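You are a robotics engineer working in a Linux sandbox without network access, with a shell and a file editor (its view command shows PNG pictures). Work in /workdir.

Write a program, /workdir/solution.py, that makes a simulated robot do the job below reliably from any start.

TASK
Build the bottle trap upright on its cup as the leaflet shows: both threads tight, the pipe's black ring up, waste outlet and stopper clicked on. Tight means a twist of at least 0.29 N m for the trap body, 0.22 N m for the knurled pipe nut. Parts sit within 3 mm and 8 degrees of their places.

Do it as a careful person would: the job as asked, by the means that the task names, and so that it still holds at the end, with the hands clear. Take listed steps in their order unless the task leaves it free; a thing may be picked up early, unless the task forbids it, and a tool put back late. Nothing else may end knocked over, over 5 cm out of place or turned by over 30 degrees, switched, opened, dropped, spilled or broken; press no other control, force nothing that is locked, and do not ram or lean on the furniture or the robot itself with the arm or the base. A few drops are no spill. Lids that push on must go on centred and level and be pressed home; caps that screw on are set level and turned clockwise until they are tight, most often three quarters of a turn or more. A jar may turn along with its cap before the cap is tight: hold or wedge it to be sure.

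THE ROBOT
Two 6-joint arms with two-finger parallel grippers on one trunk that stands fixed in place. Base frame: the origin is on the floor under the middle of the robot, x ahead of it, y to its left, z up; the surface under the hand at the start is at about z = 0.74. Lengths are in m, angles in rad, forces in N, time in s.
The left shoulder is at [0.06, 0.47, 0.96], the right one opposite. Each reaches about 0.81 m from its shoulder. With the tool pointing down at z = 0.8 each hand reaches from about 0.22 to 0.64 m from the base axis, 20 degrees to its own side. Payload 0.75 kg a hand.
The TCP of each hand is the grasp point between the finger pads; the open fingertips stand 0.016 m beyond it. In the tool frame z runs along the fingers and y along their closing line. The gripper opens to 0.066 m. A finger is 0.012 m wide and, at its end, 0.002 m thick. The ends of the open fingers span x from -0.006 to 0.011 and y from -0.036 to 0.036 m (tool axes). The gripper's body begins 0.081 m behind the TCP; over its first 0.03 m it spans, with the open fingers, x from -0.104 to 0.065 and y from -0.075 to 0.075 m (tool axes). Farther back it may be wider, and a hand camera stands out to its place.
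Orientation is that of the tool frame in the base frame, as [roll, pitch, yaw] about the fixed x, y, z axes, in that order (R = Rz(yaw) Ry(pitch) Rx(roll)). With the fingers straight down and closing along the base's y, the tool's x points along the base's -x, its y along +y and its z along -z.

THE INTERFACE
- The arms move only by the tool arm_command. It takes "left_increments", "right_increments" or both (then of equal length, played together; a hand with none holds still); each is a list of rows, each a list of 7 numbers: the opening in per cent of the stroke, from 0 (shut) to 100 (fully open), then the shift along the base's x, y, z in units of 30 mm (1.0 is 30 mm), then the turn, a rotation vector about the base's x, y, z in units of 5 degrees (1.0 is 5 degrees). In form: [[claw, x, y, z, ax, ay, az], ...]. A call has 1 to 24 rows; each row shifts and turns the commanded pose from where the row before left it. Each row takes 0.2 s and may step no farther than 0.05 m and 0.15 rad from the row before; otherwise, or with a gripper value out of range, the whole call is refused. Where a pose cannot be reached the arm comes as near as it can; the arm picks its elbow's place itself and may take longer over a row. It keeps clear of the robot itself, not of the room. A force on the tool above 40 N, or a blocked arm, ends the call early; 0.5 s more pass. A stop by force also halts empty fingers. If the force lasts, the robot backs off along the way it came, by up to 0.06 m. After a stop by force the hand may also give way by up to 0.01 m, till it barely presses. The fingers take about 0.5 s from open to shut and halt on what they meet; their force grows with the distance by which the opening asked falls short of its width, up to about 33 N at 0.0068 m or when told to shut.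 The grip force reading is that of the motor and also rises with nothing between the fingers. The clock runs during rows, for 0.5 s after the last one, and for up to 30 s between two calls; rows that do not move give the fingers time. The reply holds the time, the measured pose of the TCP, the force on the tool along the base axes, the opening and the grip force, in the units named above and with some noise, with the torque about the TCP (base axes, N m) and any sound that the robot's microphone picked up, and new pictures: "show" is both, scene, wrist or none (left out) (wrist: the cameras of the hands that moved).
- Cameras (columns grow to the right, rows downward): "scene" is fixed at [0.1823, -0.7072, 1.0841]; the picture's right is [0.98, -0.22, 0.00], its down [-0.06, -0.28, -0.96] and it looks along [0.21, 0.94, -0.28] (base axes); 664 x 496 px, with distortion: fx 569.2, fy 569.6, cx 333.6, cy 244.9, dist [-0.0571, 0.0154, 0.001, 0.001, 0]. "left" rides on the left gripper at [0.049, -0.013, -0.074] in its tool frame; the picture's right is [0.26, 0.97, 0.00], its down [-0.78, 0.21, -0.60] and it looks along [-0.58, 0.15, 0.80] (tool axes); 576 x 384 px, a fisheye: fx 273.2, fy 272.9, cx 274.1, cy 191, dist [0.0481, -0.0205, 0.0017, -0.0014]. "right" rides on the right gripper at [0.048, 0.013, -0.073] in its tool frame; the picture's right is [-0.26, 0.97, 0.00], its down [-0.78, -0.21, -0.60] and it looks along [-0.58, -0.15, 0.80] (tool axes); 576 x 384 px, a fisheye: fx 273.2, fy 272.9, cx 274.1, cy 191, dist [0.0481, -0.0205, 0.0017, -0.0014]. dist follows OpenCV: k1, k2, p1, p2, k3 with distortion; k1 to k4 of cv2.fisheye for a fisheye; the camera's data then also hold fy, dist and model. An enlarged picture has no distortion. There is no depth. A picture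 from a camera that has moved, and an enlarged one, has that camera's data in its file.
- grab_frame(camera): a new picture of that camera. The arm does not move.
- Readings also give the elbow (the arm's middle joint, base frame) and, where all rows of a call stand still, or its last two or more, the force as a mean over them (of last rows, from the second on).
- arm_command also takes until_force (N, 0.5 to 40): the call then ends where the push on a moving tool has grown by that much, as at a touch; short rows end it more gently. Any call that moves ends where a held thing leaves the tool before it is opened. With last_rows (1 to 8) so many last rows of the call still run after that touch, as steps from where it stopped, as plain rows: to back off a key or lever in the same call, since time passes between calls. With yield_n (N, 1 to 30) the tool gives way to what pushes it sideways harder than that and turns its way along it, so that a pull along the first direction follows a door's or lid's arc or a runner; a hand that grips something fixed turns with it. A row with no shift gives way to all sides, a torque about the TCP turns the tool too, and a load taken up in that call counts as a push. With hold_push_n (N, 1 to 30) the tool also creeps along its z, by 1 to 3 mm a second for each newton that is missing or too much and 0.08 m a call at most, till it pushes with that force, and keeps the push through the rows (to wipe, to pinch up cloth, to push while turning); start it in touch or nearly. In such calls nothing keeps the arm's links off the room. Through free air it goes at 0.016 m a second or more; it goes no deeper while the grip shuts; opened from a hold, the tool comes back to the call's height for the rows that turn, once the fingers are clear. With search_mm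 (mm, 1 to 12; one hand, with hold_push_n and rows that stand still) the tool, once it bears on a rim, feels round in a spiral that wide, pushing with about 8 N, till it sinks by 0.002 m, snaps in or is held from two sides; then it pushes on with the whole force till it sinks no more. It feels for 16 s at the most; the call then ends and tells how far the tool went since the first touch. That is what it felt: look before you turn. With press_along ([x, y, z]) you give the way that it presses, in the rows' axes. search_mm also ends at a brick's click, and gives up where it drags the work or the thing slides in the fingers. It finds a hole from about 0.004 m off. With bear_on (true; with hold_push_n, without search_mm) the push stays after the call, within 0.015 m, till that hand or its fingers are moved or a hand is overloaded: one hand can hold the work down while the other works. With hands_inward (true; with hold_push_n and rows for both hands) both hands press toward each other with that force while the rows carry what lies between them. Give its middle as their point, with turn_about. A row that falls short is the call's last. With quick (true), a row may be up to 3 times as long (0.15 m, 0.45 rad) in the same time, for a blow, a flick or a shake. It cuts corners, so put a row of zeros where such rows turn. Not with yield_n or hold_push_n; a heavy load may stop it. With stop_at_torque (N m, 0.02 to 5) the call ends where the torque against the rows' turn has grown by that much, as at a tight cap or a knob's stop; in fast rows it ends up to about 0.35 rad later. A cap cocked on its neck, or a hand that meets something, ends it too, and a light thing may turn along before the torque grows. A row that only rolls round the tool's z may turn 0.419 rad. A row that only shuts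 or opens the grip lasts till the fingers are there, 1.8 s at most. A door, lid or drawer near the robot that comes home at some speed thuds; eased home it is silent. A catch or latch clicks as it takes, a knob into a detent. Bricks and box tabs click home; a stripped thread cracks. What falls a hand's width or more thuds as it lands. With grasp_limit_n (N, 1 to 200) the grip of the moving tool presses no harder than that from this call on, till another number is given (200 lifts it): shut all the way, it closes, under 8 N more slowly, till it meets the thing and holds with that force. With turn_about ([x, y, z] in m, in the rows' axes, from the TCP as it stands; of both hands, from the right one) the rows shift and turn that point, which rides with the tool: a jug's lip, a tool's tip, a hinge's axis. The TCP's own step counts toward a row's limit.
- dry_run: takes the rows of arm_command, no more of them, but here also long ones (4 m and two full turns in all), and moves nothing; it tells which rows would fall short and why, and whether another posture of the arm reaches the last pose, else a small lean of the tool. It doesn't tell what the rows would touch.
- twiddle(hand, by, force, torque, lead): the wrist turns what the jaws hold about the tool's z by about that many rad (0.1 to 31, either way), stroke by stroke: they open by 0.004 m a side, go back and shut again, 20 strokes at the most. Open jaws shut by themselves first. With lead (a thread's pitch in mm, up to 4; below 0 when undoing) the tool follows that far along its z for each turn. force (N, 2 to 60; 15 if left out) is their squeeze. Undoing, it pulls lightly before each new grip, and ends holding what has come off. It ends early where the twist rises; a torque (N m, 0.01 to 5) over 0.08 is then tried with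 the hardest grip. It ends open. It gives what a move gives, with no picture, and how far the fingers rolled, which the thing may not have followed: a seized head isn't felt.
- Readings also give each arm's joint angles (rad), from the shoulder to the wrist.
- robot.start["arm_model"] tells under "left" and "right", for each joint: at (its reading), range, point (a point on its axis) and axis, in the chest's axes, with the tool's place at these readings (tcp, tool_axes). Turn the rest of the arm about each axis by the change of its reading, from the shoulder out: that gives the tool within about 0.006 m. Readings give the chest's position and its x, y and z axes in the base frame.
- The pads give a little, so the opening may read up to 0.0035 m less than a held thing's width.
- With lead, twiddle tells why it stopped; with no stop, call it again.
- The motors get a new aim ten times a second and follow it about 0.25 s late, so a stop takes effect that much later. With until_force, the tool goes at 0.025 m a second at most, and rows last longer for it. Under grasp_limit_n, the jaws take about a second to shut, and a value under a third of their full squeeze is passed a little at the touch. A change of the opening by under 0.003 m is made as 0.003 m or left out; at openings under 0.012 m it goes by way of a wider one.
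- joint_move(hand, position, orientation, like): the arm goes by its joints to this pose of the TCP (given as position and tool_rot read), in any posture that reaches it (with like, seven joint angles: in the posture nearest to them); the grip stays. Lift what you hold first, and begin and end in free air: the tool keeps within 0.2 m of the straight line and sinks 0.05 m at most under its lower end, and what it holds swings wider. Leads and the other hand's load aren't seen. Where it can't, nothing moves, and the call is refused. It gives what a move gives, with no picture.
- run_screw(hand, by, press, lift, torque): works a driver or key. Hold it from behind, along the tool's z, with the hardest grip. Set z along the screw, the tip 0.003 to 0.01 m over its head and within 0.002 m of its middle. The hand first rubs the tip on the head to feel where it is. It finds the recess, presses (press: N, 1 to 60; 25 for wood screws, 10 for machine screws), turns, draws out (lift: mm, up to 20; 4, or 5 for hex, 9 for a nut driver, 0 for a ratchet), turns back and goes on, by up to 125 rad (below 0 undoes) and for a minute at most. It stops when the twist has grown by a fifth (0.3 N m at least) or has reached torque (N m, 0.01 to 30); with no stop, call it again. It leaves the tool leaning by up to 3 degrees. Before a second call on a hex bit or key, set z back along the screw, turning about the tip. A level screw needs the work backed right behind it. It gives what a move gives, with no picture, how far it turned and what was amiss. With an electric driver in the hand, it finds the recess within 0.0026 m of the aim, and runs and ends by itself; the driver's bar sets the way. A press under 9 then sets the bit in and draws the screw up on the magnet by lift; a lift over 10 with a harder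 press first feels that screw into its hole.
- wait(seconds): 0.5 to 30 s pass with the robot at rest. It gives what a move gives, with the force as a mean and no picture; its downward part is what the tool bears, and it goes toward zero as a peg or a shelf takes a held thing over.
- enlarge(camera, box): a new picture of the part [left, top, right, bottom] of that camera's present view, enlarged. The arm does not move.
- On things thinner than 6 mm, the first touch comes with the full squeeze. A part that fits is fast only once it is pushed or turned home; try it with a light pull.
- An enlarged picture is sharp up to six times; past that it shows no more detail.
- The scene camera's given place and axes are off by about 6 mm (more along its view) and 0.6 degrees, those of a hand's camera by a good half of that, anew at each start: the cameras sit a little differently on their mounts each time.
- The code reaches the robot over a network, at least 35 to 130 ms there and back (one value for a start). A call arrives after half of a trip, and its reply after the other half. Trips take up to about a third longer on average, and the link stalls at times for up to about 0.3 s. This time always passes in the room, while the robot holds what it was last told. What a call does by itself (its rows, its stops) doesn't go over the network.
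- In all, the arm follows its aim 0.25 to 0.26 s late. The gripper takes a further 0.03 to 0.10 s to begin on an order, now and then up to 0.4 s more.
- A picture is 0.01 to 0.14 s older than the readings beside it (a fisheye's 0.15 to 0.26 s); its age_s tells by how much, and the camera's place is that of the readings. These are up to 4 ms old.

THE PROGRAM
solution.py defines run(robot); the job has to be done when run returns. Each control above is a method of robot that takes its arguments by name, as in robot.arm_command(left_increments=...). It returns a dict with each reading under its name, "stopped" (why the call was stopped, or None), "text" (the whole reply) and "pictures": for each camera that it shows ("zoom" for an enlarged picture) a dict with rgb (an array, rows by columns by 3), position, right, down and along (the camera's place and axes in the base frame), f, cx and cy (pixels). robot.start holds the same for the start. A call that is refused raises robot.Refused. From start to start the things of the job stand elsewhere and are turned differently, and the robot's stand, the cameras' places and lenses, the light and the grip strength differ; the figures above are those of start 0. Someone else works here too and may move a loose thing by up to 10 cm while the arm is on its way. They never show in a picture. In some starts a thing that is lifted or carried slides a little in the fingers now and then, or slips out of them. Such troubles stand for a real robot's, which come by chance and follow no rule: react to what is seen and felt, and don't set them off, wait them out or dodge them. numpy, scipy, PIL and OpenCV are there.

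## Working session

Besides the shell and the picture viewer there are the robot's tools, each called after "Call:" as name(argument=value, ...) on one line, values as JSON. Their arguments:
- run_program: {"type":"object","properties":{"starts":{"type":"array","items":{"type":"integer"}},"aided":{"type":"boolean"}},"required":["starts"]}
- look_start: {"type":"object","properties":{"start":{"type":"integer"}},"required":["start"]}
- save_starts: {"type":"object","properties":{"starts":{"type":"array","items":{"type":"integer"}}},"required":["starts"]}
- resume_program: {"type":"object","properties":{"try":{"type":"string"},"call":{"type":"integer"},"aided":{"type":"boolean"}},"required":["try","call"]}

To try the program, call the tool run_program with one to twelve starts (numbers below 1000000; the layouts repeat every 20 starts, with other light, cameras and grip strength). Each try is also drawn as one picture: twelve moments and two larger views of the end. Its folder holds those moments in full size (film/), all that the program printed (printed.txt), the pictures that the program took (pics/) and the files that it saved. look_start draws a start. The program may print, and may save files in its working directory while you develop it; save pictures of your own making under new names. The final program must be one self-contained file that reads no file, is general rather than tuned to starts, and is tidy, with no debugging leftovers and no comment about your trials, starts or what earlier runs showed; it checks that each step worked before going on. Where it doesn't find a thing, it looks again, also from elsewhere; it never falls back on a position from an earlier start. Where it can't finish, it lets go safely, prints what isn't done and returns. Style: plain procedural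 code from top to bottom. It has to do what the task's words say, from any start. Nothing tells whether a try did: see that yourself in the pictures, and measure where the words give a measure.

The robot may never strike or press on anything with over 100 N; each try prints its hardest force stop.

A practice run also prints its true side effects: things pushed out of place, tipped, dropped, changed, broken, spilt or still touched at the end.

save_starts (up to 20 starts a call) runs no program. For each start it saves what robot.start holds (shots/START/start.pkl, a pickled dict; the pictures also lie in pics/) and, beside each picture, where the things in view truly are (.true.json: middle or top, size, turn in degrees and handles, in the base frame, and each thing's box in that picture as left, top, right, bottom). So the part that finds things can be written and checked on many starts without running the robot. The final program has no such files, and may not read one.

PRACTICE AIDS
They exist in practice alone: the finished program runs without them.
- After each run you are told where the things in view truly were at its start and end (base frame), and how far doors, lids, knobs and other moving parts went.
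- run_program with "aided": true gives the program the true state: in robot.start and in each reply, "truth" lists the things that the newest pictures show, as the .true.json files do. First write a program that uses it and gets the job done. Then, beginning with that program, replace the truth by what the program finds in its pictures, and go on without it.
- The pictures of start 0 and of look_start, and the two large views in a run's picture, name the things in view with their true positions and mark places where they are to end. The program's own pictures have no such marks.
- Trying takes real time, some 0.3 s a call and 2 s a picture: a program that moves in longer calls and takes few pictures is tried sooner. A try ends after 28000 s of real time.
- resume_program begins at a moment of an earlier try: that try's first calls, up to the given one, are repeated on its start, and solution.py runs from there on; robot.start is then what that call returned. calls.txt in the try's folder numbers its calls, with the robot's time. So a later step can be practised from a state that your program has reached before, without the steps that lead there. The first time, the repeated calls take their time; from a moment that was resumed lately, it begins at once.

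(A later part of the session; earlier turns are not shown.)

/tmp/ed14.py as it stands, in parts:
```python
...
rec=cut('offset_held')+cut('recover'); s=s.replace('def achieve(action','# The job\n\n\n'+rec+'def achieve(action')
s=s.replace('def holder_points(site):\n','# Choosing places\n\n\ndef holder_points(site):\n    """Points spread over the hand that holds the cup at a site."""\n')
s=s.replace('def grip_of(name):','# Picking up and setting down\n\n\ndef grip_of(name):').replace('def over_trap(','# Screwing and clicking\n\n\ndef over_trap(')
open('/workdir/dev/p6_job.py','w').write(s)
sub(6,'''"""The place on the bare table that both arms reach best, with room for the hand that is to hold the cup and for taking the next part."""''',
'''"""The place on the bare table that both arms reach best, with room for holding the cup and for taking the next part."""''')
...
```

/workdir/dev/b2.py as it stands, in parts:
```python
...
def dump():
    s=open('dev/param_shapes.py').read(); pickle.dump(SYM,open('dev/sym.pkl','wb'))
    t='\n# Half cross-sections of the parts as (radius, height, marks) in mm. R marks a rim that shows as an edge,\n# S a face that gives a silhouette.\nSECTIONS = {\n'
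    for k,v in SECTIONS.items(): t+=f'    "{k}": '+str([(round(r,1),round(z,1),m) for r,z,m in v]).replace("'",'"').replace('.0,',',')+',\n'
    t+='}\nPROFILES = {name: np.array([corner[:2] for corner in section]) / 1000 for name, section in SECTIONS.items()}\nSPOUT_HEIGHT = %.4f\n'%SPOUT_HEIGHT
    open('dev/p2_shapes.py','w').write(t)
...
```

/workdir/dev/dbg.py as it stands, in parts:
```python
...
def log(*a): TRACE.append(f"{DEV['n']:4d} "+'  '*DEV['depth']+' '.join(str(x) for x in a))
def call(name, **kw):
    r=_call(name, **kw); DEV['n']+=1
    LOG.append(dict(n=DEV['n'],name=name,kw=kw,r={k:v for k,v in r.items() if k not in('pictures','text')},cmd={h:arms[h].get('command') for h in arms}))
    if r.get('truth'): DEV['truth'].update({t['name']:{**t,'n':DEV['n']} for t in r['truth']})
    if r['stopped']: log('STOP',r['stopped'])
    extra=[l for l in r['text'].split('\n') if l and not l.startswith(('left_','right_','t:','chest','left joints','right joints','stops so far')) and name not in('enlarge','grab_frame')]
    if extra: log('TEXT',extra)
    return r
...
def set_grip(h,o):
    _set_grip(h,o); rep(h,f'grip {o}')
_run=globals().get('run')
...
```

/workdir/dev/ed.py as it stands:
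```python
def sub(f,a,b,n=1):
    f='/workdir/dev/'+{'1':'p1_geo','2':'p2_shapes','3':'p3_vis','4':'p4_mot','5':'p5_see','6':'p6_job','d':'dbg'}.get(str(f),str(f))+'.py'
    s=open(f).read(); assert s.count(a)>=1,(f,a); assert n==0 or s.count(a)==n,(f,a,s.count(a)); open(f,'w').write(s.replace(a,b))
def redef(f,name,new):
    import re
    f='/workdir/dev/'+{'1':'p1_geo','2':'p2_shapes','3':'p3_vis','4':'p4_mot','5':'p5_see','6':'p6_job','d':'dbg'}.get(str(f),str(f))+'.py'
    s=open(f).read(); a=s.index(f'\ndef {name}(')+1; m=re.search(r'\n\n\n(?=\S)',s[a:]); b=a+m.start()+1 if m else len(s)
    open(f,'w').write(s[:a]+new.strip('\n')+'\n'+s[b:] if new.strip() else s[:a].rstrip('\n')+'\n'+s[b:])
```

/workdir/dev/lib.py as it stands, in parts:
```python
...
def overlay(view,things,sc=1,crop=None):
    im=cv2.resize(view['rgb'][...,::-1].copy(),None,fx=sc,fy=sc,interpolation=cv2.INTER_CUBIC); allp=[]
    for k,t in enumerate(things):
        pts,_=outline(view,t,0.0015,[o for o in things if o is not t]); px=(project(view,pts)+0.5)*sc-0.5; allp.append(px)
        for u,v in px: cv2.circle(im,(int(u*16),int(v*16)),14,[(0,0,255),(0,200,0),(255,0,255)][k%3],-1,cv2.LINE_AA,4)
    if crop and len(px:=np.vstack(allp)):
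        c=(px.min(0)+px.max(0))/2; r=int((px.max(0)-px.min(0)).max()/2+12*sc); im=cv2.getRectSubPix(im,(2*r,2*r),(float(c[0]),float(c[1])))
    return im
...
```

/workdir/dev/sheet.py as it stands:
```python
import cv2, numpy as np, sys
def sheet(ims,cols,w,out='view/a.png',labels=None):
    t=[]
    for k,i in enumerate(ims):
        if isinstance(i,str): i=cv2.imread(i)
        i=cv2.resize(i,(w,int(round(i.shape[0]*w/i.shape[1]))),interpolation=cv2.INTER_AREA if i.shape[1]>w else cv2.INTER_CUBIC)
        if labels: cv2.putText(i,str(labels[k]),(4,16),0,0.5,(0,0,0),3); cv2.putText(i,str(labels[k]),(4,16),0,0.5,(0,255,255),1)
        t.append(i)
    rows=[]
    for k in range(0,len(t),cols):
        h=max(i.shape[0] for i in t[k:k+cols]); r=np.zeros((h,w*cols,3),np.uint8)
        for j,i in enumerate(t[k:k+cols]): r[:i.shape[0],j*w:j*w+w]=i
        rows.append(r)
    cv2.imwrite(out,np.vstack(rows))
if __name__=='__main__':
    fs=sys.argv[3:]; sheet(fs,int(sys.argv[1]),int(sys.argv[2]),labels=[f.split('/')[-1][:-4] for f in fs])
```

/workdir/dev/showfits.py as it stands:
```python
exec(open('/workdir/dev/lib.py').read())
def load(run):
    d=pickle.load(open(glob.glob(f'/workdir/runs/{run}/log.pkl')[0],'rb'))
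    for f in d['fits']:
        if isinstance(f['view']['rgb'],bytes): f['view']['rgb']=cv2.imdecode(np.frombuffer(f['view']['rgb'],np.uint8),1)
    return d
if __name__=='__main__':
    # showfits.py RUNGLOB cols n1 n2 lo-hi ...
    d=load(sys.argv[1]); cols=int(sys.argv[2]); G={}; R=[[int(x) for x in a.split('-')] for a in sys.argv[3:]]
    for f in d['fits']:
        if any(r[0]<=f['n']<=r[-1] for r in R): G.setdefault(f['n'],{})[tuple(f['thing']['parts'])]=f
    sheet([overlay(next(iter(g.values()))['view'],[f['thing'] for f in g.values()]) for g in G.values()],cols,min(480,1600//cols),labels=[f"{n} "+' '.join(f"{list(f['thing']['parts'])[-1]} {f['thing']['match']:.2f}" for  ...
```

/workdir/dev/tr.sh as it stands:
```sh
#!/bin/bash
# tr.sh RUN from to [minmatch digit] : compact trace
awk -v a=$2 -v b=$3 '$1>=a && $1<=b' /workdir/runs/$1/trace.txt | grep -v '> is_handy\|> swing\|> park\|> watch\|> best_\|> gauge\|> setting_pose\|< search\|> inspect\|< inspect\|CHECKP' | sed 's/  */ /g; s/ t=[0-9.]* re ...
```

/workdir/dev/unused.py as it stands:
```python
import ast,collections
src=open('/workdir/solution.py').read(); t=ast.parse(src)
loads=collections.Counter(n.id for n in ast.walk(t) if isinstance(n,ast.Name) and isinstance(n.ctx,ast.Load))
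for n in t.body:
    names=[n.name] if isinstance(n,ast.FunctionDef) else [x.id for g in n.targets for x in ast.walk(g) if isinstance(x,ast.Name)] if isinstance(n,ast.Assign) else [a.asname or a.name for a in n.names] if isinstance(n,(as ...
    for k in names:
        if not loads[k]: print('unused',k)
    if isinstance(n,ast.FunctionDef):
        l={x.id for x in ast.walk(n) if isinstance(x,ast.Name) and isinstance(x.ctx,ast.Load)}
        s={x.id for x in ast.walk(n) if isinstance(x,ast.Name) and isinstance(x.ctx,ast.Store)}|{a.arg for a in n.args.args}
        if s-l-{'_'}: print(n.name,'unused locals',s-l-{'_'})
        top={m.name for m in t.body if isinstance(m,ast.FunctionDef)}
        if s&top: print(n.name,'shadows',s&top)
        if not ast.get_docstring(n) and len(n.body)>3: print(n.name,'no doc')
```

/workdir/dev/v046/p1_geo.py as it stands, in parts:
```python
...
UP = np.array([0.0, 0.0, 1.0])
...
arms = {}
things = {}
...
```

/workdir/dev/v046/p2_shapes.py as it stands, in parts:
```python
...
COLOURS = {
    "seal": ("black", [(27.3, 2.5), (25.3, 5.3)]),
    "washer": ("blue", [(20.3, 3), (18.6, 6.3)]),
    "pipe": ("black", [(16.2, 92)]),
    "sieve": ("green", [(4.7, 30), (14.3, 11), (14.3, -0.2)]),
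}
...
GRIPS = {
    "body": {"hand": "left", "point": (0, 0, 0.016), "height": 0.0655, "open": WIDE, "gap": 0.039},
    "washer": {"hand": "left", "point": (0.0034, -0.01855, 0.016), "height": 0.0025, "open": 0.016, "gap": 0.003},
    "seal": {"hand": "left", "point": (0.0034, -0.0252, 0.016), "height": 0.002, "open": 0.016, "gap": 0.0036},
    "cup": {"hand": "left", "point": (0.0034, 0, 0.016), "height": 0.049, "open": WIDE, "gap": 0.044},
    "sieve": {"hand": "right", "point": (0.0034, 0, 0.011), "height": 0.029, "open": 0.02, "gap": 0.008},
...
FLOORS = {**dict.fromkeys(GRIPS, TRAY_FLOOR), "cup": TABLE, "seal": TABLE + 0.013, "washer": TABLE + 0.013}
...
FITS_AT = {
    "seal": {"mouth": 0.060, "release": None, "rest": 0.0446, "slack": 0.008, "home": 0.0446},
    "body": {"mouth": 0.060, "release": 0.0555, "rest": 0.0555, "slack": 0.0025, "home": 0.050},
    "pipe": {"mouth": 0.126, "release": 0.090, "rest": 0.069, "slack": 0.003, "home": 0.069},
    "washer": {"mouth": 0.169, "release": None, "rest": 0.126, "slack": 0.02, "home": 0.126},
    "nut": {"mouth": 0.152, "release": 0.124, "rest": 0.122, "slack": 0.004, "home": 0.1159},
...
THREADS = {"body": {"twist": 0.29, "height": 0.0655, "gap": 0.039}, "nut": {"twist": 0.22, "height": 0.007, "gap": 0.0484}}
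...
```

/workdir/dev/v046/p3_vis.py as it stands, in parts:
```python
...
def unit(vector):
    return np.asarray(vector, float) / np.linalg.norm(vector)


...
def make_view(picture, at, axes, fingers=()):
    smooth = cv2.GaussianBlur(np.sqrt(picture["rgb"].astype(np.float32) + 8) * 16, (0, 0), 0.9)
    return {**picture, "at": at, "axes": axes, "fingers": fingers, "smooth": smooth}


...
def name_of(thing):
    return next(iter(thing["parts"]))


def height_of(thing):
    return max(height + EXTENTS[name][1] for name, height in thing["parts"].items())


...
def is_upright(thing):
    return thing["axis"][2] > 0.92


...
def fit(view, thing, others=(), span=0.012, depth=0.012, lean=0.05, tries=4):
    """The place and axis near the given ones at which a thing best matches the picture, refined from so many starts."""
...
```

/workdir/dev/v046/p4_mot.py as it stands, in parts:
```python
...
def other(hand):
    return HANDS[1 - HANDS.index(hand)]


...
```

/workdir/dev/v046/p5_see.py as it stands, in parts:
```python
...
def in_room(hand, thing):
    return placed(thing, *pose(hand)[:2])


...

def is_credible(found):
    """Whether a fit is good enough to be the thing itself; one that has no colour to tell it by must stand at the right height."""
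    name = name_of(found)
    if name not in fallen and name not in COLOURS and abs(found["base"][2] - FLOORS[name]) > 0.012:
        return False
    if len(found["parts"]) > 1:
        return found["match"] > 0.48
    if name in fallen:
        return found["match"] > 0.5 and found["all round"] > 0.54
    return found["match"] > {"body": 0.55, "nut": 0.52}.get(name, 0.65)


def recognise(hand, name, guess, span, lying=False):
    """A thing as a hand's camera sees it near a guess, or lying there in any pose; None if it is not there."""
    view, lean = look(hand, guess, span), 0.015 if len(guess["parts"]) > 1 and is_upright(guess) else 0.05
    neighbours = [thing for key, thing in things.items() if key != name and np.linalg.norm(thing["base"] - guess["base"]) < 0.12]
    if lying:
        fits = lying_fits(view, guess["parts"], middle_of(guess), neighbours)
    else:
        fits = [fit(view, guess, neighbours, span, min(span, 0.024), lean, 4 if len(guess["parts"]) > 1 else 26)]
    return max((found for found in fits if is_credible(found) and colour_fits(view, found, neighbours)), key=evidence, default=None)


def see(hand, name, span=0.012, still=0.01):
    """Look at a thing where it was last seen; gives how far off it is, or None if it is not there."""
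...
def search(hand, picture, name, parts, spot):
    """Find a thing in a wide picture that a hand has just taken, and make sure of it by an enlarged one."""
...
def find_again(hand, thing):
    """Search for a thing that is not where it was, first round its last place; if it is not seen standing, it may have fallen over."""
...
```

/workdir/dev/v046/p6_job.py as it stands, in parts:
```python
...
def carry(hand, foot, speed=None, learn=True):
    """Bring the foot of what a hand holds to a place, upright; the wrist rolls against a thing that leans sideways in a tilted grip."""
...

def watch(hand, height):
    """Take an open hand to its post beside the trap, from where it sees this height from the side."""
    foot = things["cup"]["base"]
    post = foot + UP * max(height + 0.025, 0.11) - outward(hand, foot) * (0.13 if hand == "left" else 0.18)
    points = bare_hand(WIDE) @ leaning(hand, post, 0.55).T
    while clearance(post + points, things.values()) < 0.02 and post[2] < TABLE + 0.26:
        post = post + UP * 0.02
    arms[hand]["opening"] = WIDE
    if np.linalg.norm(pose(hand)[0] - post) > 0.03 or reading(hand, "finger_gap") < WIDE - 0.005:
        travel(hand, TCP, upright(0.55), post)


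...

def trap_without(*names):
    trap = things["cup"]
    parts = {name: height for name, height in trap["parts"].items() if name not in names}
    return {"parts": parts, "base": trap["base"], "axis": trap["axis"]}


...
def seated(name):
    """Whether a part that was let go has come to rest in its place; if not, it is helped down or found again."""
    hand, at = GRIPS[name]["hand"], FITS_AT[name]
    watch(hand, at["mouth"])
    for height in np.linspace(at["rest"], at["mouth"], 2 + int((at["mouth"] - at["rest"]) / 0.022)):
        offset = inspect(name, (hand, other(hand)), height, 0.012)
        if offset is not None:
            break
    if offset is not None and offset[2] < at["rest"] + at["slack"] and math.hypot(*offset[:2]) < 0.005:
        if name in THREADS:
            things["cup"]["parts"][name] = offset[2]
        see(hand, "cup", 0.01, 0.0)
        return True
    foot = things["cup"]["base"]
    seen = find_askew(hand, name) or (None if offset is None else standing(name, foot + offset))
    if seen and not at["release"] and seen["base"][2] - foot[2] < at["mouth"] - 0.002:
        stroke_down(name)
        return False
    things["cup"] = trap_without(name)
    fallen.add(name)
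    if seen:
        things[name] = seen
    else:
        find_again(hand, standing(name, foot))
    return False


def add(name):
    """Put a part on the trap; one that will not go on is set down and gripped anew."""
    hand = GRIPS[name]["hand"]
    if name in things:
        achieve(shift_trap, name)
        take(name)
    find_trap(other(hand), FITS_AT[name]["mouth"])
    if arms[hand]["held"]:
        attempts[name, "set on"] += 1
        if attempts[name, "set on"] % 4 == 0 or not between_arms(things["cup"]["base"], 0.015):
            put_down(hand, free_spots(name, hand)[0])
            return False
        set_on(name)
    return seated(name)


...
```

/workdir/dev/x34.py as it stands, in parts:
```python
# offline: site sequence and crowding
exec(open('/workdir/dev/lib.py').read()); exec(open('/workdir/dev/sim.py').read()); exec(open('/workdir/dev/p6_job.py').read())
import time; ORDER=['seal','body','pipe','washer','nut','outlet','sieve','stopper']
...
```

```bash
cd /workdir; W=150 dev/tr.sh 046_start88 80 122 0.45 | grep -v "^ *[0-9]* *\(right\) ->" | grep -v "is_handy\|best_angle\|watch" | cut -c1-150 | head -70; W=150 dev/tr.sh 046_start94 88 100 0.45 | cut -c1-140 | head -40
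```

```text
 80 left -> [249.1 180.9 852 ] rows 10 err [1.1 -0.9 2.3] q [55 -0 142 6 7 -5] F [3.3, -3.1, -1.5]
 81 fit seal base [319.9 72.4 784.7] moved [1 -0.5 0.4] axis [-0.3 0.3] m 0.87 
 81 fit cup base [319.7 72.2 739.8] moved [0.8 -0.7 0.1] axis [0 -0.1] m 0.76 
 82 fit seal base [318.9 72.4 784.8] moved [-0.3 -0.8 0.1] axis [-0 -0.3] m 0.93 
 82 fit cup base [319.1 73 739.6] moved [0.1 0 -0.2] axis [0 -0] m 0.73 
 82 < gauge ([0.2 0.1 44.8], {seal})
 83 fit cup+seal base [319.8 72.3 740 ] moved [0.9 -0.7 0.3] axis [0.1 -0 ] m 0.71 
 83 < seated True
 83 < add True
 83 > add(body)
 83 > shift_trap(body)
 83 > choose_site(body)
 83 < choose_site [319.9 72.2 740 ]
 83 < shift_trap True
 83 > take(body)
 83 > approach(body, {}, 0.0000, 0.0000)
 84 left -> [477 418.6 933.6] rows 18 err [1.2 1.6 -3.1] q [6 16 94 3 71 -3] F [-5.4, 0.5, -1.1]
 85 fit body base [476.8 418.3 745.7] moved [1 1.3 0.5] axis [-1.3 -1.1] m 0.52 sp -95/None 
 85 > find_again(left, {body})
 86 left -> [307.8 440 1021.3] rows 11 err [-0.2 1.5 1.3] q [5 -33 129 4 65 -3] F [3.4, 0.4, 1.0]
 87 > search(left, {}, body, {}, [475.8 417 ])
 88 fit body base [474.9 416.9 744.6] moved [2.1 0.8 -0.4] axis [0.2 0.1] m 0.68 sp -94/None 
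 88 < approach False
 88 > approach(body, {}, 0.0000, 0.0000)
 89 left -> [474.4 416.2 934.8] rows 11 err [-0.7 -0.7 -1.4] q [6 15 94 4 71 -3] F [-5.0, -0.1, -1.2]
 90 fit body base [476.9 418.3 745.7] moved [1.8 1.3 1 ] axis [-1.6 -1.2] m 0.53 sp -96/None 
 90 > find_again(left, {body})
 91 left -> [309.3 454.8 1020.8] rows 11 err [-0.1 1.5 0.8] q [2 -30 127 4 69 -4] F [2.5, -0.4, 1.0]
 92 > search(left, {}, body, {}, [445.6 444 ])
 93 fit body base [474.7 416.8 745.8] moved [2.2 -0.1 0.8] axis [0.2 0.1] m 0.65 
 93 < approach False
 93 > approach(body, {}, 0.0000, 0.0000)
 94 left -> [475.5 417.4 937.3] rows 11 err [0.6 0.4 0 ] q [6 15 94 4 72 -3] F [-4.3, 0.8, -0.5]
 95 fit body base [476.8 418.3 745.5] moved [1.8 1.4 -0.2] axis [-1.2 -1 ] m 0.53 sp -95/None 
 95 > find_again(left, {body})
 96 left -> [310.5 414.2 1020.5] rows 11 err [-2 0.1 0.5] q [11 -31 128 4 64 -3] F [2.9, -0.2, 0.5]
 97 > search(left, {}, body, {}, [478.4 377.1])
 98 fit body base [474.6 416.8 745.1] moved [1.1 0.7 0.1] axis [0 0.1] m 0.64 sp -94/None 
 98 < approach False
 98 > approach(body, {}, 0.0000, 0.0000)
 100 left -> [475.4 415.6 935 ] rows 11 err [0.8 -1.2 -1.6] q [6 15 94 4 71 -3] F [-4.7, -0.1, -0.9]
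 101 fit body base [476.9 418.8 745.8] moved [2.3 2 0.7] axis [-1.6 -1.3] m 0.53 sp -95/None 
 101 > find_again(left, {body})
 102 left -> [329.4 456.7 1020.4] rows 10 err [0.2 -0.2 0.4] q [1 -29 127 4 64 -4] F [3.2, -1.1, 1.0]
 103 > search(left, {}, body, {}, [498.9 448.6])
 104 fit body base [475.2 417.1 744.5] moved [1.2 -0.4 -0.5] axis [0.1 0 ] m 0.66 sp -95/None 
 104 < approach False
 104 > approach(body, {}, 0.0000, 0.0000)
 105 left -> [475.6 417.3 936.7] rows 10 err [0.3 0.2 0.7] q [6 15 94 4 71 -3] F [-4.4, 0.4, -1.1]
 106 fit body base [476 417.4 744.9] moved [0.7 0.3 0.4] axis [-0.4 -0.3] m 0.62 sp -95/None 
 107 left -> [476.3 417.2 865.8] rows 5 err [0.7 0.1 -0.6] q [6 21 100 4 60 -3] F [0.4, -0.3, 1.8]
 108 fit body base [475.9 417 744.3] moved [0.3 -0.1 -0.6] axis [-0.2 0.1] m 0.74 sp -96/None 
 109 left -> [475.2 416.6 825.2] rows 7 err [-0.4 -0.5 -0.7] q [6 25 102 4 53 -3] F [1.2, 0.2, 2.1]
 109 < approach True
 110 grip 0.0 left tcp=[474.6 416.6 824.9] lag=[0 14 8 -2 1 -0] F=[-2.3, -0.3, -0.4] M=[0.01, -0.14, -0.03] gap=0.0387 grip=32.7
 111 fit body base [474.7 417.1 744 ] moved [-1 0 -0.3] axis [0.2 -0.4] m 0.73 sp -95/None 
 112 left -> [474.6 417 847.3] rows 4 err [-0.7 0.6 -2.9] q [6 23 101 4 58 -3] F [-0.1, 0.6, -3.7]
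 113 fit body base [474.1 417.6 766.4] moved [0.1 -0 -0 ] axis [0.6 -0.5] m 0.74 sp -95/None 
 113 > find_trap(right, 0.0600)
 114 fit cup+seal base [318.7 72.6 739.8] moved [-1.1 0.4 -0.3] axis [0.1 0.1] m 0.75 
 114 > set_on(body)
 115 STOP stopped in row 7 (left hand): the held thing left the tool; the commanded pose is now the measured one
 115 TEXT ['stopped in row 7 (left hand): the held thing left the tool; the commanded pose is now the measured one']
 115 EXC RuntimeError('the left arm was stopped: stopped in row 7 (left hand): the held thing left the tool; the commanded pose is now the measured on
 115 EXC RuntimeError('the left arm was stopped: stopped in row 7 (left hand): the held thing left the tool; the commanded pose is now the measured on
 115 > recover()
 116 grip 0.066 left tcp=[426.7 312.6 849.8] lag=[-1 14 7 -1 -1 -3] F=[1.9, -1.1, -1.9] M=[0.01, 0.03, 0.0] gap=0.0657 grip=0.2
 116 > withdraw(left)
 117 left -> [430.5 310.7 905.5] rows 5 err [3.5 -2.2 5.7] q [21 14 102 5 64 -3] F [0.8, 0.0, -3.9]
 118 grip 0.066 right tcp=[244.2 -88.3 850.4] lag=[-1 13 6 22 9 -19] F=[-0.1, 1.8, -0.4] M=[-0.15, 0.04, 0.02] gap=0.066 grip=0.1
 88 left -> [374.6 113.3 837.2] rows 10 err [0.5 2 -3.7] q [47 32 86 2 63 -1] F [-4.0, 3.6, -0.1]
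 89 fit cup+seal base [370.3 114.1 740.4] moved [-1.5 0.2 0.4] axis [-0.1 0.3] m 0.63 
 90 left -> [373.3 113.2 824.1] rows 4 err [0.8 1.4 -0.2] q [47 33 87 3 61 -1] F [-0.3, -0.6, 1.8]
 91 left -> [372.8 111.3 824.2] rows 2 err [0.3 -0.5 -0.2] q [47 34 87 3 62 -1] F [-3.2, 4.3, 0.0]
 92 left -> [372.3 111.6 810.1] rows 9 err [-0.2 -0.2 1 ] q [47 35 87 3 60 -1] F [0.3, -0.2, 2.5]
 93 grip 0.066 left tcp=[372.4 111.3 810 ] lag=[0 18 8 -1 -2 -3] F=[1.7, -1.3, 0.5] M=[0.1, 0.08, 0.01] gap=0.0659 grip=0.1
 94 left -> [372.5 111.4 868.6] rows 6 err [-0 -0 -1.4] q [47 29 85 3 68 -1] F [0.7, -0.9, -3.1]
 94 < seated False
 94 < add False
 94 > add(seal)
 94 > find_trap(right, 0.0600)
 95 fit cup+seal base [372 113.7 739.8] moved [0.1 -0.2 -0.1] axis [0.1 0.1] m 0.85 
 95 > seated(seal)
 96 left -> [288 212.6 851.1] rows 10 err [1.6 0.8 1.2] q [47 -1 144 3 8 -1] F [2.8, -2.4, -1.7]
 97 fit seal base [371.2 115.4 785.6] moved [-0.8 1.4 1.1] axis [-0.5 0.1] m 0.87 
 97 fit cup base [371.8 115 740.4] moved [-0.3 1 0.6] axis [-0.2 -0.2] m 0.85 
 98 fit seal base [371.8 113.4 785 ] moved [-0.1 -0.8 0.2] axis [-0.2 -0.2] m 0.92 
 98 fit cup base [372.4 114.6 739.7] moved [0.4 0.6 -0.1] axis [0 0.1] m 0.83 
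 98 < gauge ([0 -0.1 44.8], {seal})
 99 fit cup+seal base [371.3 114.9 740.3] moved [-0.7 0.9 0.5] axis [-0 -0.1] m 0.85 
 99 < seated True
 99 < add True
 99 > add(body)
 99 > shift_trap(body)
 99 < is_handy True
 99 > choose_site(body)
 99 < is_handy True
 99 < choose_site [371.3 114.8 740 ]
 99 < shift_trap True
 99 > take(body)
 99 < is_handy True
 99 < best_angle 0.0000
 99 > approach(body, {}, 0.0000, 0.0000)
 100 left -> [469.1 418.6 934 ] rows 16 err [-0.3 -2.7 -2.1] q [6 14 96 3 72 -1] F [-4.0, 0.1, -0.2]
```

```bash
cd /workdir; python3 dev/showfits.py 046_start88 3 85-85 88-88 106-106; cat > dev/x38.py <<'EOF'
import pickle,sys,numpy as np,glob,collections
D=collections.defaultdict(list)
for run in sorted(sum((glob.glob('/workdir/runs/'+a) for a in sys.argv[1:]),[])):
    try: L=pickle.load(open(run+'/log.pkl','rb'))
    except FileNotFoundError: continue
    for f in L['fits']:
        if len(f['a'])==4:
            t=f['thing']; n=list(t['parts']); off=np.linalg.norm(t['base']-f['guess']['base'])
            D[n[0]+('+' if len(n)>1 else '')].append((t['match'],off,'seen' ,f['a'][0],run[-11:],f['n'],t.get('all round',0)))
pickle.dump(dict(D),open('/tmp/rec.pkl','wb'))
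for k,v in D.items():
    near=sorted(x[0] for x in v if x[1]<0.005 and x[3]!=0.022); far=sorted(x[0] for x in v if x[1]>=0.005 and x[3]!=0.022)
    print(k,len(near),'near lowest',np.round(near[:14],2),'far',len(far),np.round(far[:16],2))
EOF
python3 dev/x38.py '038_*' '041_*' '042_*' '044_*' '046_*'
```

```text
body 85 near lowest [0.52 0.53 0.53 0.53 0.57 0.58 0.62 0.65 0.65 0.68 0.68 0.68 0.69 0.69] far 14 [0.17 0.7  0.7  0.72 0.73 0.73 0.75 0.75 0.76 0.77 0.78 0.8  0.8  0.8 ]
washer 102 near lowest [0.76 0.76 0.77 0.78 0.79 0.79 0.79 0.79 0.81 0.82 0.82 0.82 0.82 0.82] far 10 [0.82 0.85 0.89 0.91 0.92 0.92 0.93 0.93 0.95 0.95]
seal 114 near lowest [0.72 0.73 0.74 0.74 0.74 0.74 0.74 0.75 0.75 0.75 0.76 0.76 0.77 0.78] far 3 [0.15 0.89 0.9 ]
cup 177 near lowest [0.68 0.68 0.7  0.74 0.75 0.76 0.76 0.76 0.77 0.77 0.77 0.77 0.77 0.78] far 38 [0.14 0.16 0.73 0.74 0.77 0.78 0.79 0.79 0.8  0.81 0.81 0.81 0.81 0.81
 0.82 0.82]
sieve 95 near lowest [0.71 0.77 0.78 0.81 0.81 0.81 0.82 0.82 0.82 0.83 0.83 0.83 0.83 0.83] far 19 [0.78 0.81 0.82 0.82 0.83 0.83 0.84 0.84 0.85 0.85 0.85 0.86 0.86 0.87
 0.87 0.87]
nut 97 near lowest [0.65 0.68 0.7  0.7  0.72 0.72 0.73 0.73 0.73 0.74 0.74 0.75 0.75 0.75] far 12 [0.21 0.31 0.31 0.7  0.8  0.82 0.82 0.83 0.83 0.85 0.85 0.86]
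outlet 96 near lowest [0.8  0.82 0.83 0.84 0.84 0.85 0.85 0.85 0.86 0.86 0.86 0.86 0.86 0.86] far 8 [0.28 0.31 0.33 0.87 0.89 0.89 0.89 0.91]
pipe 71 near lowest [0.78 0.79 0.79 0.79 0.8  0.8  0.8  0.81 0.81 0.81 0.81 0.81 0.81 0.82] far 19 [0.69 0.75 0.79 0.82 0.82 0.83 0.83 0.84 0.84 0.84 0.84 0.84 0.85 0.86
 0.87 0.87]
stopper 83 near lowest [0.68 0.69 0.7  0.72 0.73 0.73 0.74 0.74 0.75 0.76 0.76 0.77 0.78 0.79] far 19 [0.09 0.74 0.8  0.81 0.82 0.84 0.84 0.88 0.89 0.89 0.9  0.9  0.93 0.93
 0.93 0.93]
cup+ 763 near lowest [0.55 0.61 0.61 0.62 0.62 0.63 0.64 0.64 0.64 0.65 0.65 0.65 0.66 0.66] far 62 [0.49 0.51 0.52 0.52 0.53 0.53 0.53 0.62 0.67 0.68 0.7  0.71 0.71 0.72
 0.72 0.72]
```

View /workdir/view/a.png

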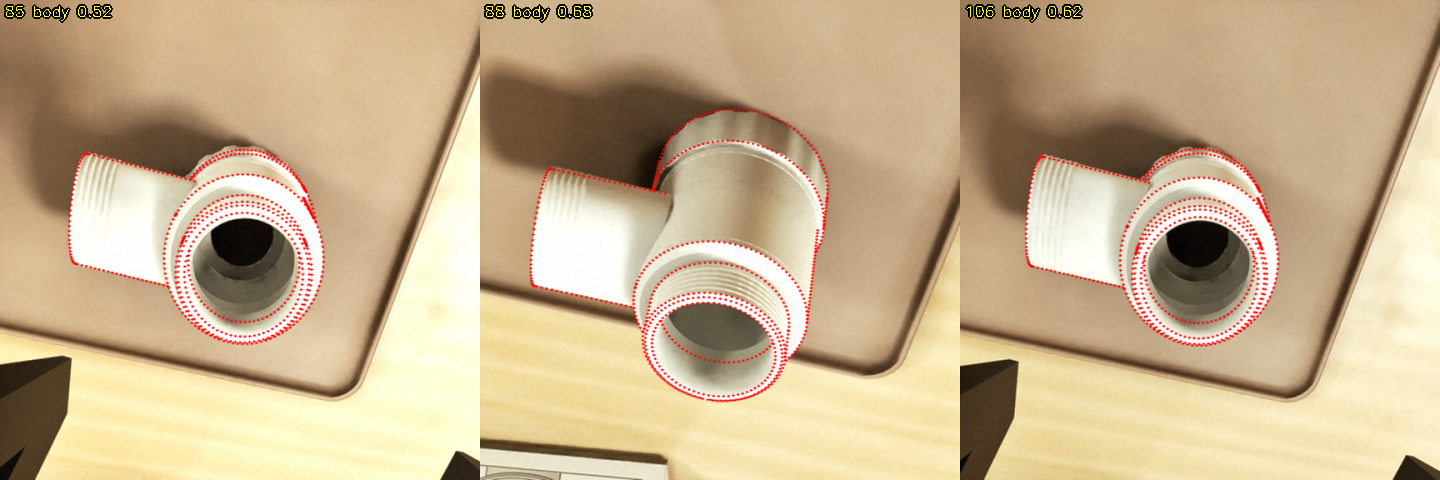

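```bash
cd /workdir; python3 - <<'EOF'
import pickle
D=pickle.load(open('/tmp/rec.pkl','rb'))
for x in sorted(D['cup+'])[:12]: print([round(y,3) if isinstance(y,float) else y for y in x])
for k in D:
    s=sorted(x[0] for x in D[k] if x[3]==0.022); print(k,'search',len(s),[round(float(y),2) for y in s if 0.35<y<0.72])
EOF
W=150 dev/tr.sh 046_start86 274 290 0.3 | cut -c1-150 | head -30
```

```text
[np.float64(0.486), np.float64(0.009), 'seen', 0.03, '/042_start7', 222, np.float64(0.476)]
[np.float64(0.512), np.float64(0.01), 'seen', 0.03, '/042_start1', 259, np.float64(0.501)]
[np.float64(0.519), np.float64(0.01), 'seen', 0.03, '046_start95', 212, np.float64(0.509)]
[np.float64(0.522), np.float64(0.012), 'seen', 0.03, '044_start77', 212, np.float64(0.519)]
[np.float64(0.525), np.float64(0.013), 'seen', 0.03, '044_start84', 241, np.float64(0.521)]
[np.float64(0.531), np.float64(0.009), 'seen', 0.03, '042_start64', 268, np.float64(0.52)]
[np.float64(0.535), np.float64(0.01), 'seen', 0.03, '044_start75', 205, np.float64(0.529)]
[np.float64(0.552), np.float64(0.004), 'seen', 0.01, '042_start11', 238, np.float64(0.572)]
[np.float64(0.608), np.float64(0.003), 'seen', 0.01, '042_start11', 240, np.float64(0.628)]
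[np.float64(0.615), np.float64(0.001), 'seen', 0.03, '/042_start3', 277, np.float64(0.622)]
[np.float64(0.622), np.float64(0.002), 'seen', 0.03, '042_start14', 278, np.float64(0.628)]
[np.float64(0.622), np.float64(0.009), 'seen', 0.015, '/042_start3', 213, np.float64(0.596)]
body search 85 [0.37, 0.38, 0.39, 0.39, 0.4, 0.4, 0.4, 0.41, 0.42, 0.42, 0.42, 0.43, 0.44, 0.44, 0.44, 0.45, 0.45, 0.47, 0.47, 0.47, 0.48, 0.48, 0.49, 0.5, 0.5, 0.5, 0.5, 0.5, 0.51, 0.51, 0.51, 0.52, 0.52, 0.52, 0.53, 0.54, 0.55, 0.57, 0.59, 0.64, 0.64, 0.65, 0.66, 0.68, 0.68, 0.71, 0.71]
washer search 32 []
seal search 33 [0.46]
cup search 94 [0.35, 0.35, 0.37, 0.38, 0.38, 0.38, 0.38, 0.39, 0.41, 0.42, 0.43, 0.45, 0.52]
sieve search 41 [0.36, 0.37, 0.39, 0.41, 0.42, 0.43, 0.44]
nut search 47 [0.36, 0.38, 0.38, 0.4, 0.41, 0.41, 0.46, 0.46, 0.47, 0.48, 0.68]
outlet search 42 [0.37, 0.39, 0.4, 0.45]
pipe search 36 [0.35]
stopper search 36 [0.42, 0.6, 0.7]
cup+ search 1 []
 274 right -> [454.1 -297.4 788.2] rows 29 err [0.4 1 0.3] q [23 31 101 0 47 -1] F [0.8, 0.9, 1.0]
 275 fit nut base [450.3 -298.9 765.2] moved [0 0 -0] axis [0.1 -0.2] m 0.73 
 276 right -> [453.4 -299.3 766.7] rows 5 err [-0.3 -0.8 -1.3] q [23 33 101 -0 44 -1] F [1.2, -0.2, 1.1]
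 277 right -> [454.8 -300 763.9] rows 2 err [1.1 -1.6 1.9] q [23 34 101 -1 43 -1] F [-4.6, -2.1, 5.0]
 278 grip 0.066 right tcp=[455.1 -299.9 763.6] lag=[-0 21 5 4 -1 -3] F=[1.1, 0.2, -0.2] M=[0.04, 0.01, -0.04] gap=0.066 grip=0.0
 279 right -> [454.2 -299.3 832.7] rows 12 err [0.4 -0.8 -0.3] q [23 26 100 -1 53 -1] F [0.1, 1.0, -2.8]
 279 > find_again(right, {nut})
 281 right -> [293.9 -369.8 1020.4] rows 14 err [-1.5 -1.1 0.4] q [23 -32 129 -0 62 -1] F [3.0, 0.7, 0.2]
 282 > search(right, {}, nut, {}, [451.6 -301.5])
 283 fit nut base [453.6 -300 742.6] moved [0 -0.5 -0.4] axis [-0.3 -0.3] m 0.83 
 283 fit nut base [432.4 -298.4 765.7] moved [1.6 0.1 -2.3] axis T92/-28 m 0.31 
 283 fit nut base [453.3 -300.1 760.3] moved [1.8 1.4 -2.8] axis T177/23 m 0.45 
 283 fit nut base [448.3 -300.8 758 ] moved [-0.4 -0.2 0.3] axis T36/-152 m 0.41 
 283 fit nut base [449.2 -301.8 755.6] moved [-0.2 0.3 2.5] axis T32/-160 m 0.43 
 283 fit nut base [453.6 -300 742.6] moved [2.5 0.2 -5.6] axis [-0.3 -0.3] m 0.83 
 283 fit nut base [449.7 -303.2 757.5] moved [0.2 2.3 -0.2] axis T37/-168 m 0.44 
 283 fit nut base [453.5 -300.1 742.7] moved [6 1.8 -5.5] axis [-0.3 -0.3] m 0.84 
 283 fit nut base [453.6 -300.1 742.6] moved [2.2 2.5 -5.6] axis [-0.4 -0.2] m 0.83 
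 283 fit nut base [453.6 -300.1 742.7] moved [4.4 3.5 -5.5] axis [-0.3 -0.2] m 0.83 
 283 fit nut base [453.6 -300 742.6] moved [4.7 -0.5 -5.6] axis [-0.3 -0.3] m 0.83 
 283 fit nut base [449.4 -301.2 759.5] moved [-1.1 -0.2 -2 ] axis T42/-157 m 0.38 
 283 fit nut base [434 -309.5 775.9] moved [-1.1 -0.3 1.9] axis T135/32 m 0.36 
 283 fit nut base [431.5 -305.9 777 ] moved [-2.7 -1.1 3 ] axis T135/9 m 0.36 
 283 fit nut base [441 -301.6 760.8] moved [-6.6 -3.6 7.6] axis T26/-132 m 0.37 
 283 fit nut base [453.6 -300 742.6] moved [-0 0 0] axis [-0.3 -0.3] m 0.83 
 283 fit nut base [453.6 -300 742.6] moved [0 0 -0] axis [-0.3 -0.3] m 0.83 
 283 fit nut base [453.6 -300 742.6] moved [0.1 0 -0.1] axis [-0.3 -0.3] m 0.83 
 283 fit nut base [453.6 -300 742.6] moved [-0.1 -0 0.1] axis [-0.3 -0.3] m 0.83 
 283 < is_handy True
 283 < best_angle 0.7854
```

```bash
cd /workdir; W=150 dev/tr.sh 044_start84 238 250 0.3 | cut -c1-150 | head -24; cat > dev/x39.py <<'EOF'
import pickle,cv2,numpy as np,glob,time
exec(open('/workdir/dev/lib.py').read())
ims=[]
for run,n in (('042_start7',222),('042_start1',259),('046_start95',212),('044_start77',212),('044_start84',241),('044_start75',205)):
    L=pickle.load(open(f'/workdir/runs/{run}/log.pkl','rb')); f=[f for f in L['fits'] if f['n']==n][0]
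    v=dict(f['view']); v['rgb']=cv2.imdecode(np.frombuffer(v['rgb'],np.uint8),1); v=make_view(v,v['at'],v['axes'],v['fingers'])
    s=''
    for a in (f['a'],(*f['a'][:3],26),(0.004,0.004,f['a'][2],4)):
        t0=time.time(); t=fit(v,f['guess'],f['others'],*a); s+=f" | {(t['base']-f['guess']['base'])*1e3} m {t['match']:.2f} {time.time()-t0:.1f}s"
        if len(ims)<3: ims.append(overlay(v,[t]))
    print(run,s)
cv2.imwrite('/workdir/view/a.png',np.hstack(ims))
EOF
python3 dev/x39.py
```

```text
 239 right -> [298.6 -240.3 1019.5] rows 30 err [-1.4 -0.3 -0.5] q [45 -11 111 -2 68 -1] F [1.7, 1.6, -0.6]
 239 > take(cup)
 239 < is_handy True
 239 < best_angle 0.0000
 239 > approach(cup, {}, 0.0000, 0.0000)
 240 left -> [318.1 147.4 983.7] rows 11 err [-0.9 -0.7 2.2] q [51 12 90 -1 79 0] F [1.1, -0.2, -1.9]
 241 fit cup+body base [318 146.9 727 ] moved [-1 -1.2 -13 ] axis [0.9 0.8] m 0.53 sp 81/None 
 241 > find_again(left, {cup+seal+body})
 243 left -> [217.1 273.9 1021.7] rows 10 err [0.4 -1.3 1.7] q [51 -32 129 -1 66 -1] F [2.1, -2.8, 1.7]
 244 > search(left, {}, cup, {}, [319 148.1])
 245 fit cup+body base [319.1 149.1 738.7] moved [3.1 -2 -1.3] axis [-0.2 -0 ] m 0.72 sp 85/None 
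 245 < approach False
 245 < is_handy True
 245 < best_angle 0.0000
 245 > approach(cup, {}, 0.0000, 0.0000)
 246 left -> [317.6 152.6 978.8] rows 10 err [-1.3 3.6 -1.5] q [51 11 92 -1 78 -0] F [-3.6, 3.0, -1.2]
 247 fit cup+body base [319.1 149.1 739.2] moved [0.2 0.1 0.3] axis [-0.1 -0.1] m 0.65 sp 85/None 
 248 left -> [320.7 148.3 911.4] rows 5 err [1.7 -0.7 0.6] q [51 16 98 -1 67 -1] F [-0.8, -0.6, 1.9]
 249 fit cup+body base [319.3 149.7 739.3] moved [0.3 0.7 0 ] axis [-0.1 -0.1] m 0.65 sp 85/None 
 250 left -> [319.4 149.7 869.4] rows 8 err [0.2 0.1 -1.6] q [51 19 102 -1 60 -1] F [-0.5, 0.0, 2.0]
042_start7  | [ 2.19  1.14 -9.34] m 0.50 2.7s | [0.08 0.41 1.3 ] m 0.63 4.3s | [ 1.98  0.91 -8.98] m 0.48 0.6s
042_start1  | [  0.58  -0.6  -10.05] m 0.51 2.4s | [-1.33  0.79  0.44] m 0.62 4.2s | [-1.3   0.81  0.42] m 0.62 0.6s
046_start95  | [ 1.25 -3.05 -9.06] m 0.52 2.5s | [ 0.4  -1.6  -0.05] m 0.68 4.4s | [ 0.4  -1.6  -0.05] m 0.68 0.6s
044_start77  | [ -0.91  -1.88 -12.31] m 0.52 2.6s | [-0.18 -0.89 -0.14] m 0.68 4.3s | [-0.19 -0.91 -0.13] m 0.68 0.6s
044_start84  | [ -0.82  -1.08 -12.62] m 0.52 2.5s | [-0.35  0.91 -0.79] m 0.67 4.2s | [-0.35  0.89 -0.79] m 0.67 0.6s
044_start75  | [ 1.24 -0.58 -9.81] m 0.53 2.9s | [ 0.63 -0.1   0.58] m 0.66 4.9s | [ 0.62 -0.12  0.57] m 0.66 0.7s
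```

```bash
cd /workdir; cat > /tmp/ed17.py <<'EOF'
exec(open('/workdir/dev/ed.py').read())
redef(5,'is_credible','''
def is_credible(found):
    """Whether a fit is good enough to be the thing itself. One that has no colour to tell it by must stand at the right
    height, and less is asked of one that lies where the thing was last seen."""
    name = name_of(found)
    if name not in fallen and name not in COLOURS and abs(found["base"][2] - FLOORS[name]) > 0.012:
        return False
    credit = 0.07 * (name in things and np.linalg.norm(found["base"] - things[name]["base"]) < 0.005)
    if len(found["parts"]) > 1:
        return found["match"] + credit > 0.5
    if name in fallen:
        return found["match"] + credit > 0.5 and found["all round"] + credit > 0.54
    return found["match"] + credit > {"body": 0.55, "nut": 0.52}.get(name, 0.65)
''')
sub(5,'lean, 4 if len(guess["parts"]) > 1 else 26)]','lean, 26)]')
redef(6,'find_trap','''
def find_trap(hand, height, unsure=None):
    """See the trap from a hand's post, and search for it if it is not where it was; a part that may not be on it is left out of account."""
    watch(hand, height)
    parts, things["cup"]["parts"] = things["cup"]["parts"], trap_without(unsure)["parts"]
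    if see(hand, "cup", 0.015, 0.004) is None:
        find_again(hand, things["cup"])
        if not is_upright(things["cup"]):
            raise LookupError("the trap has been knocked over")
        watch(hand, height)
        see(hand, "cup")
    things["cup"]["parts"] = parts
''')
sub(6,'''    find_trap(other(hand), FITS_AT[name]["mouth"])
''','''    find_trap(other(hand), FITS_AT[name]["mouth"], name)
''')
sub(6,'''        if name in THREADS:
            things["cup"]["parts"][name] = offset[2]
        see(hand''','''        things["cup"]["parts"] = {**things["cup"]["parts"], name: offset[2] if name in THREADS else at["rest"]}
        see(hand''')
s=open('/workdir/dev/p6_job.py').read(); import re
a=s.index('\ndef trap_without(')+1; b=a+re.search(r'\n\n\n(?=\S)',s[a:]).end(); t=s[a:b]; s=s[:a]+s[b:]
s=s.replace('def watch(hand, height):',t+'def watch(hand, height):'); open('/workdir/dev/p6_job.py','w').write(s)
EOF
python3 /tmp/ed17.py; cat > dev/e29.py <<'EOF'

_set_on=set_on; PLAN={}
def set_on(name):
    if name not in PLAN: return _set_on(name)
    PLAN.pop(name); rng=DEV['rng']; hand=GRIPS[name]['hand']; trap=things['cup']
    away=unit((in_room(hand,arms[hand]['held'])['base']-trap['base'])*[1,1,0])
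    foot=trap['base']+UP*(height_of(trap)+0.02)+away*rng.uniform(0.006,0.022)
    log('DROP',name,foot*1e3,(foot-trap['base'])*1e3); carry(hand,foot); set_grip(hand,arms[hand]['grip']['open']); call('wait',seconds=1)
    raise RuntimeError('dropped by the harness')
def main(robot):
    rng=DEV['rng']=np.random.default_rng(int(abs(robot.start['left_position'][0]*1e4+robot.start['right_position'][1]*1e7)))
    for n in ['body','pipe',str(rng.choice(['nut','outlet'])),str(rng.choice(['sieve','stopper']))]: PLAN[n]=1
    print(list(PLAN)); _run(robot)
EOF
dev/mk.sh dev/dbg.py dev/e29.py; python3 dev/unused.py | grep -v "no doc" | head -5
```

```text
unused run
unused copy
rep unused locals {'R'}
unused restore
unused run
```

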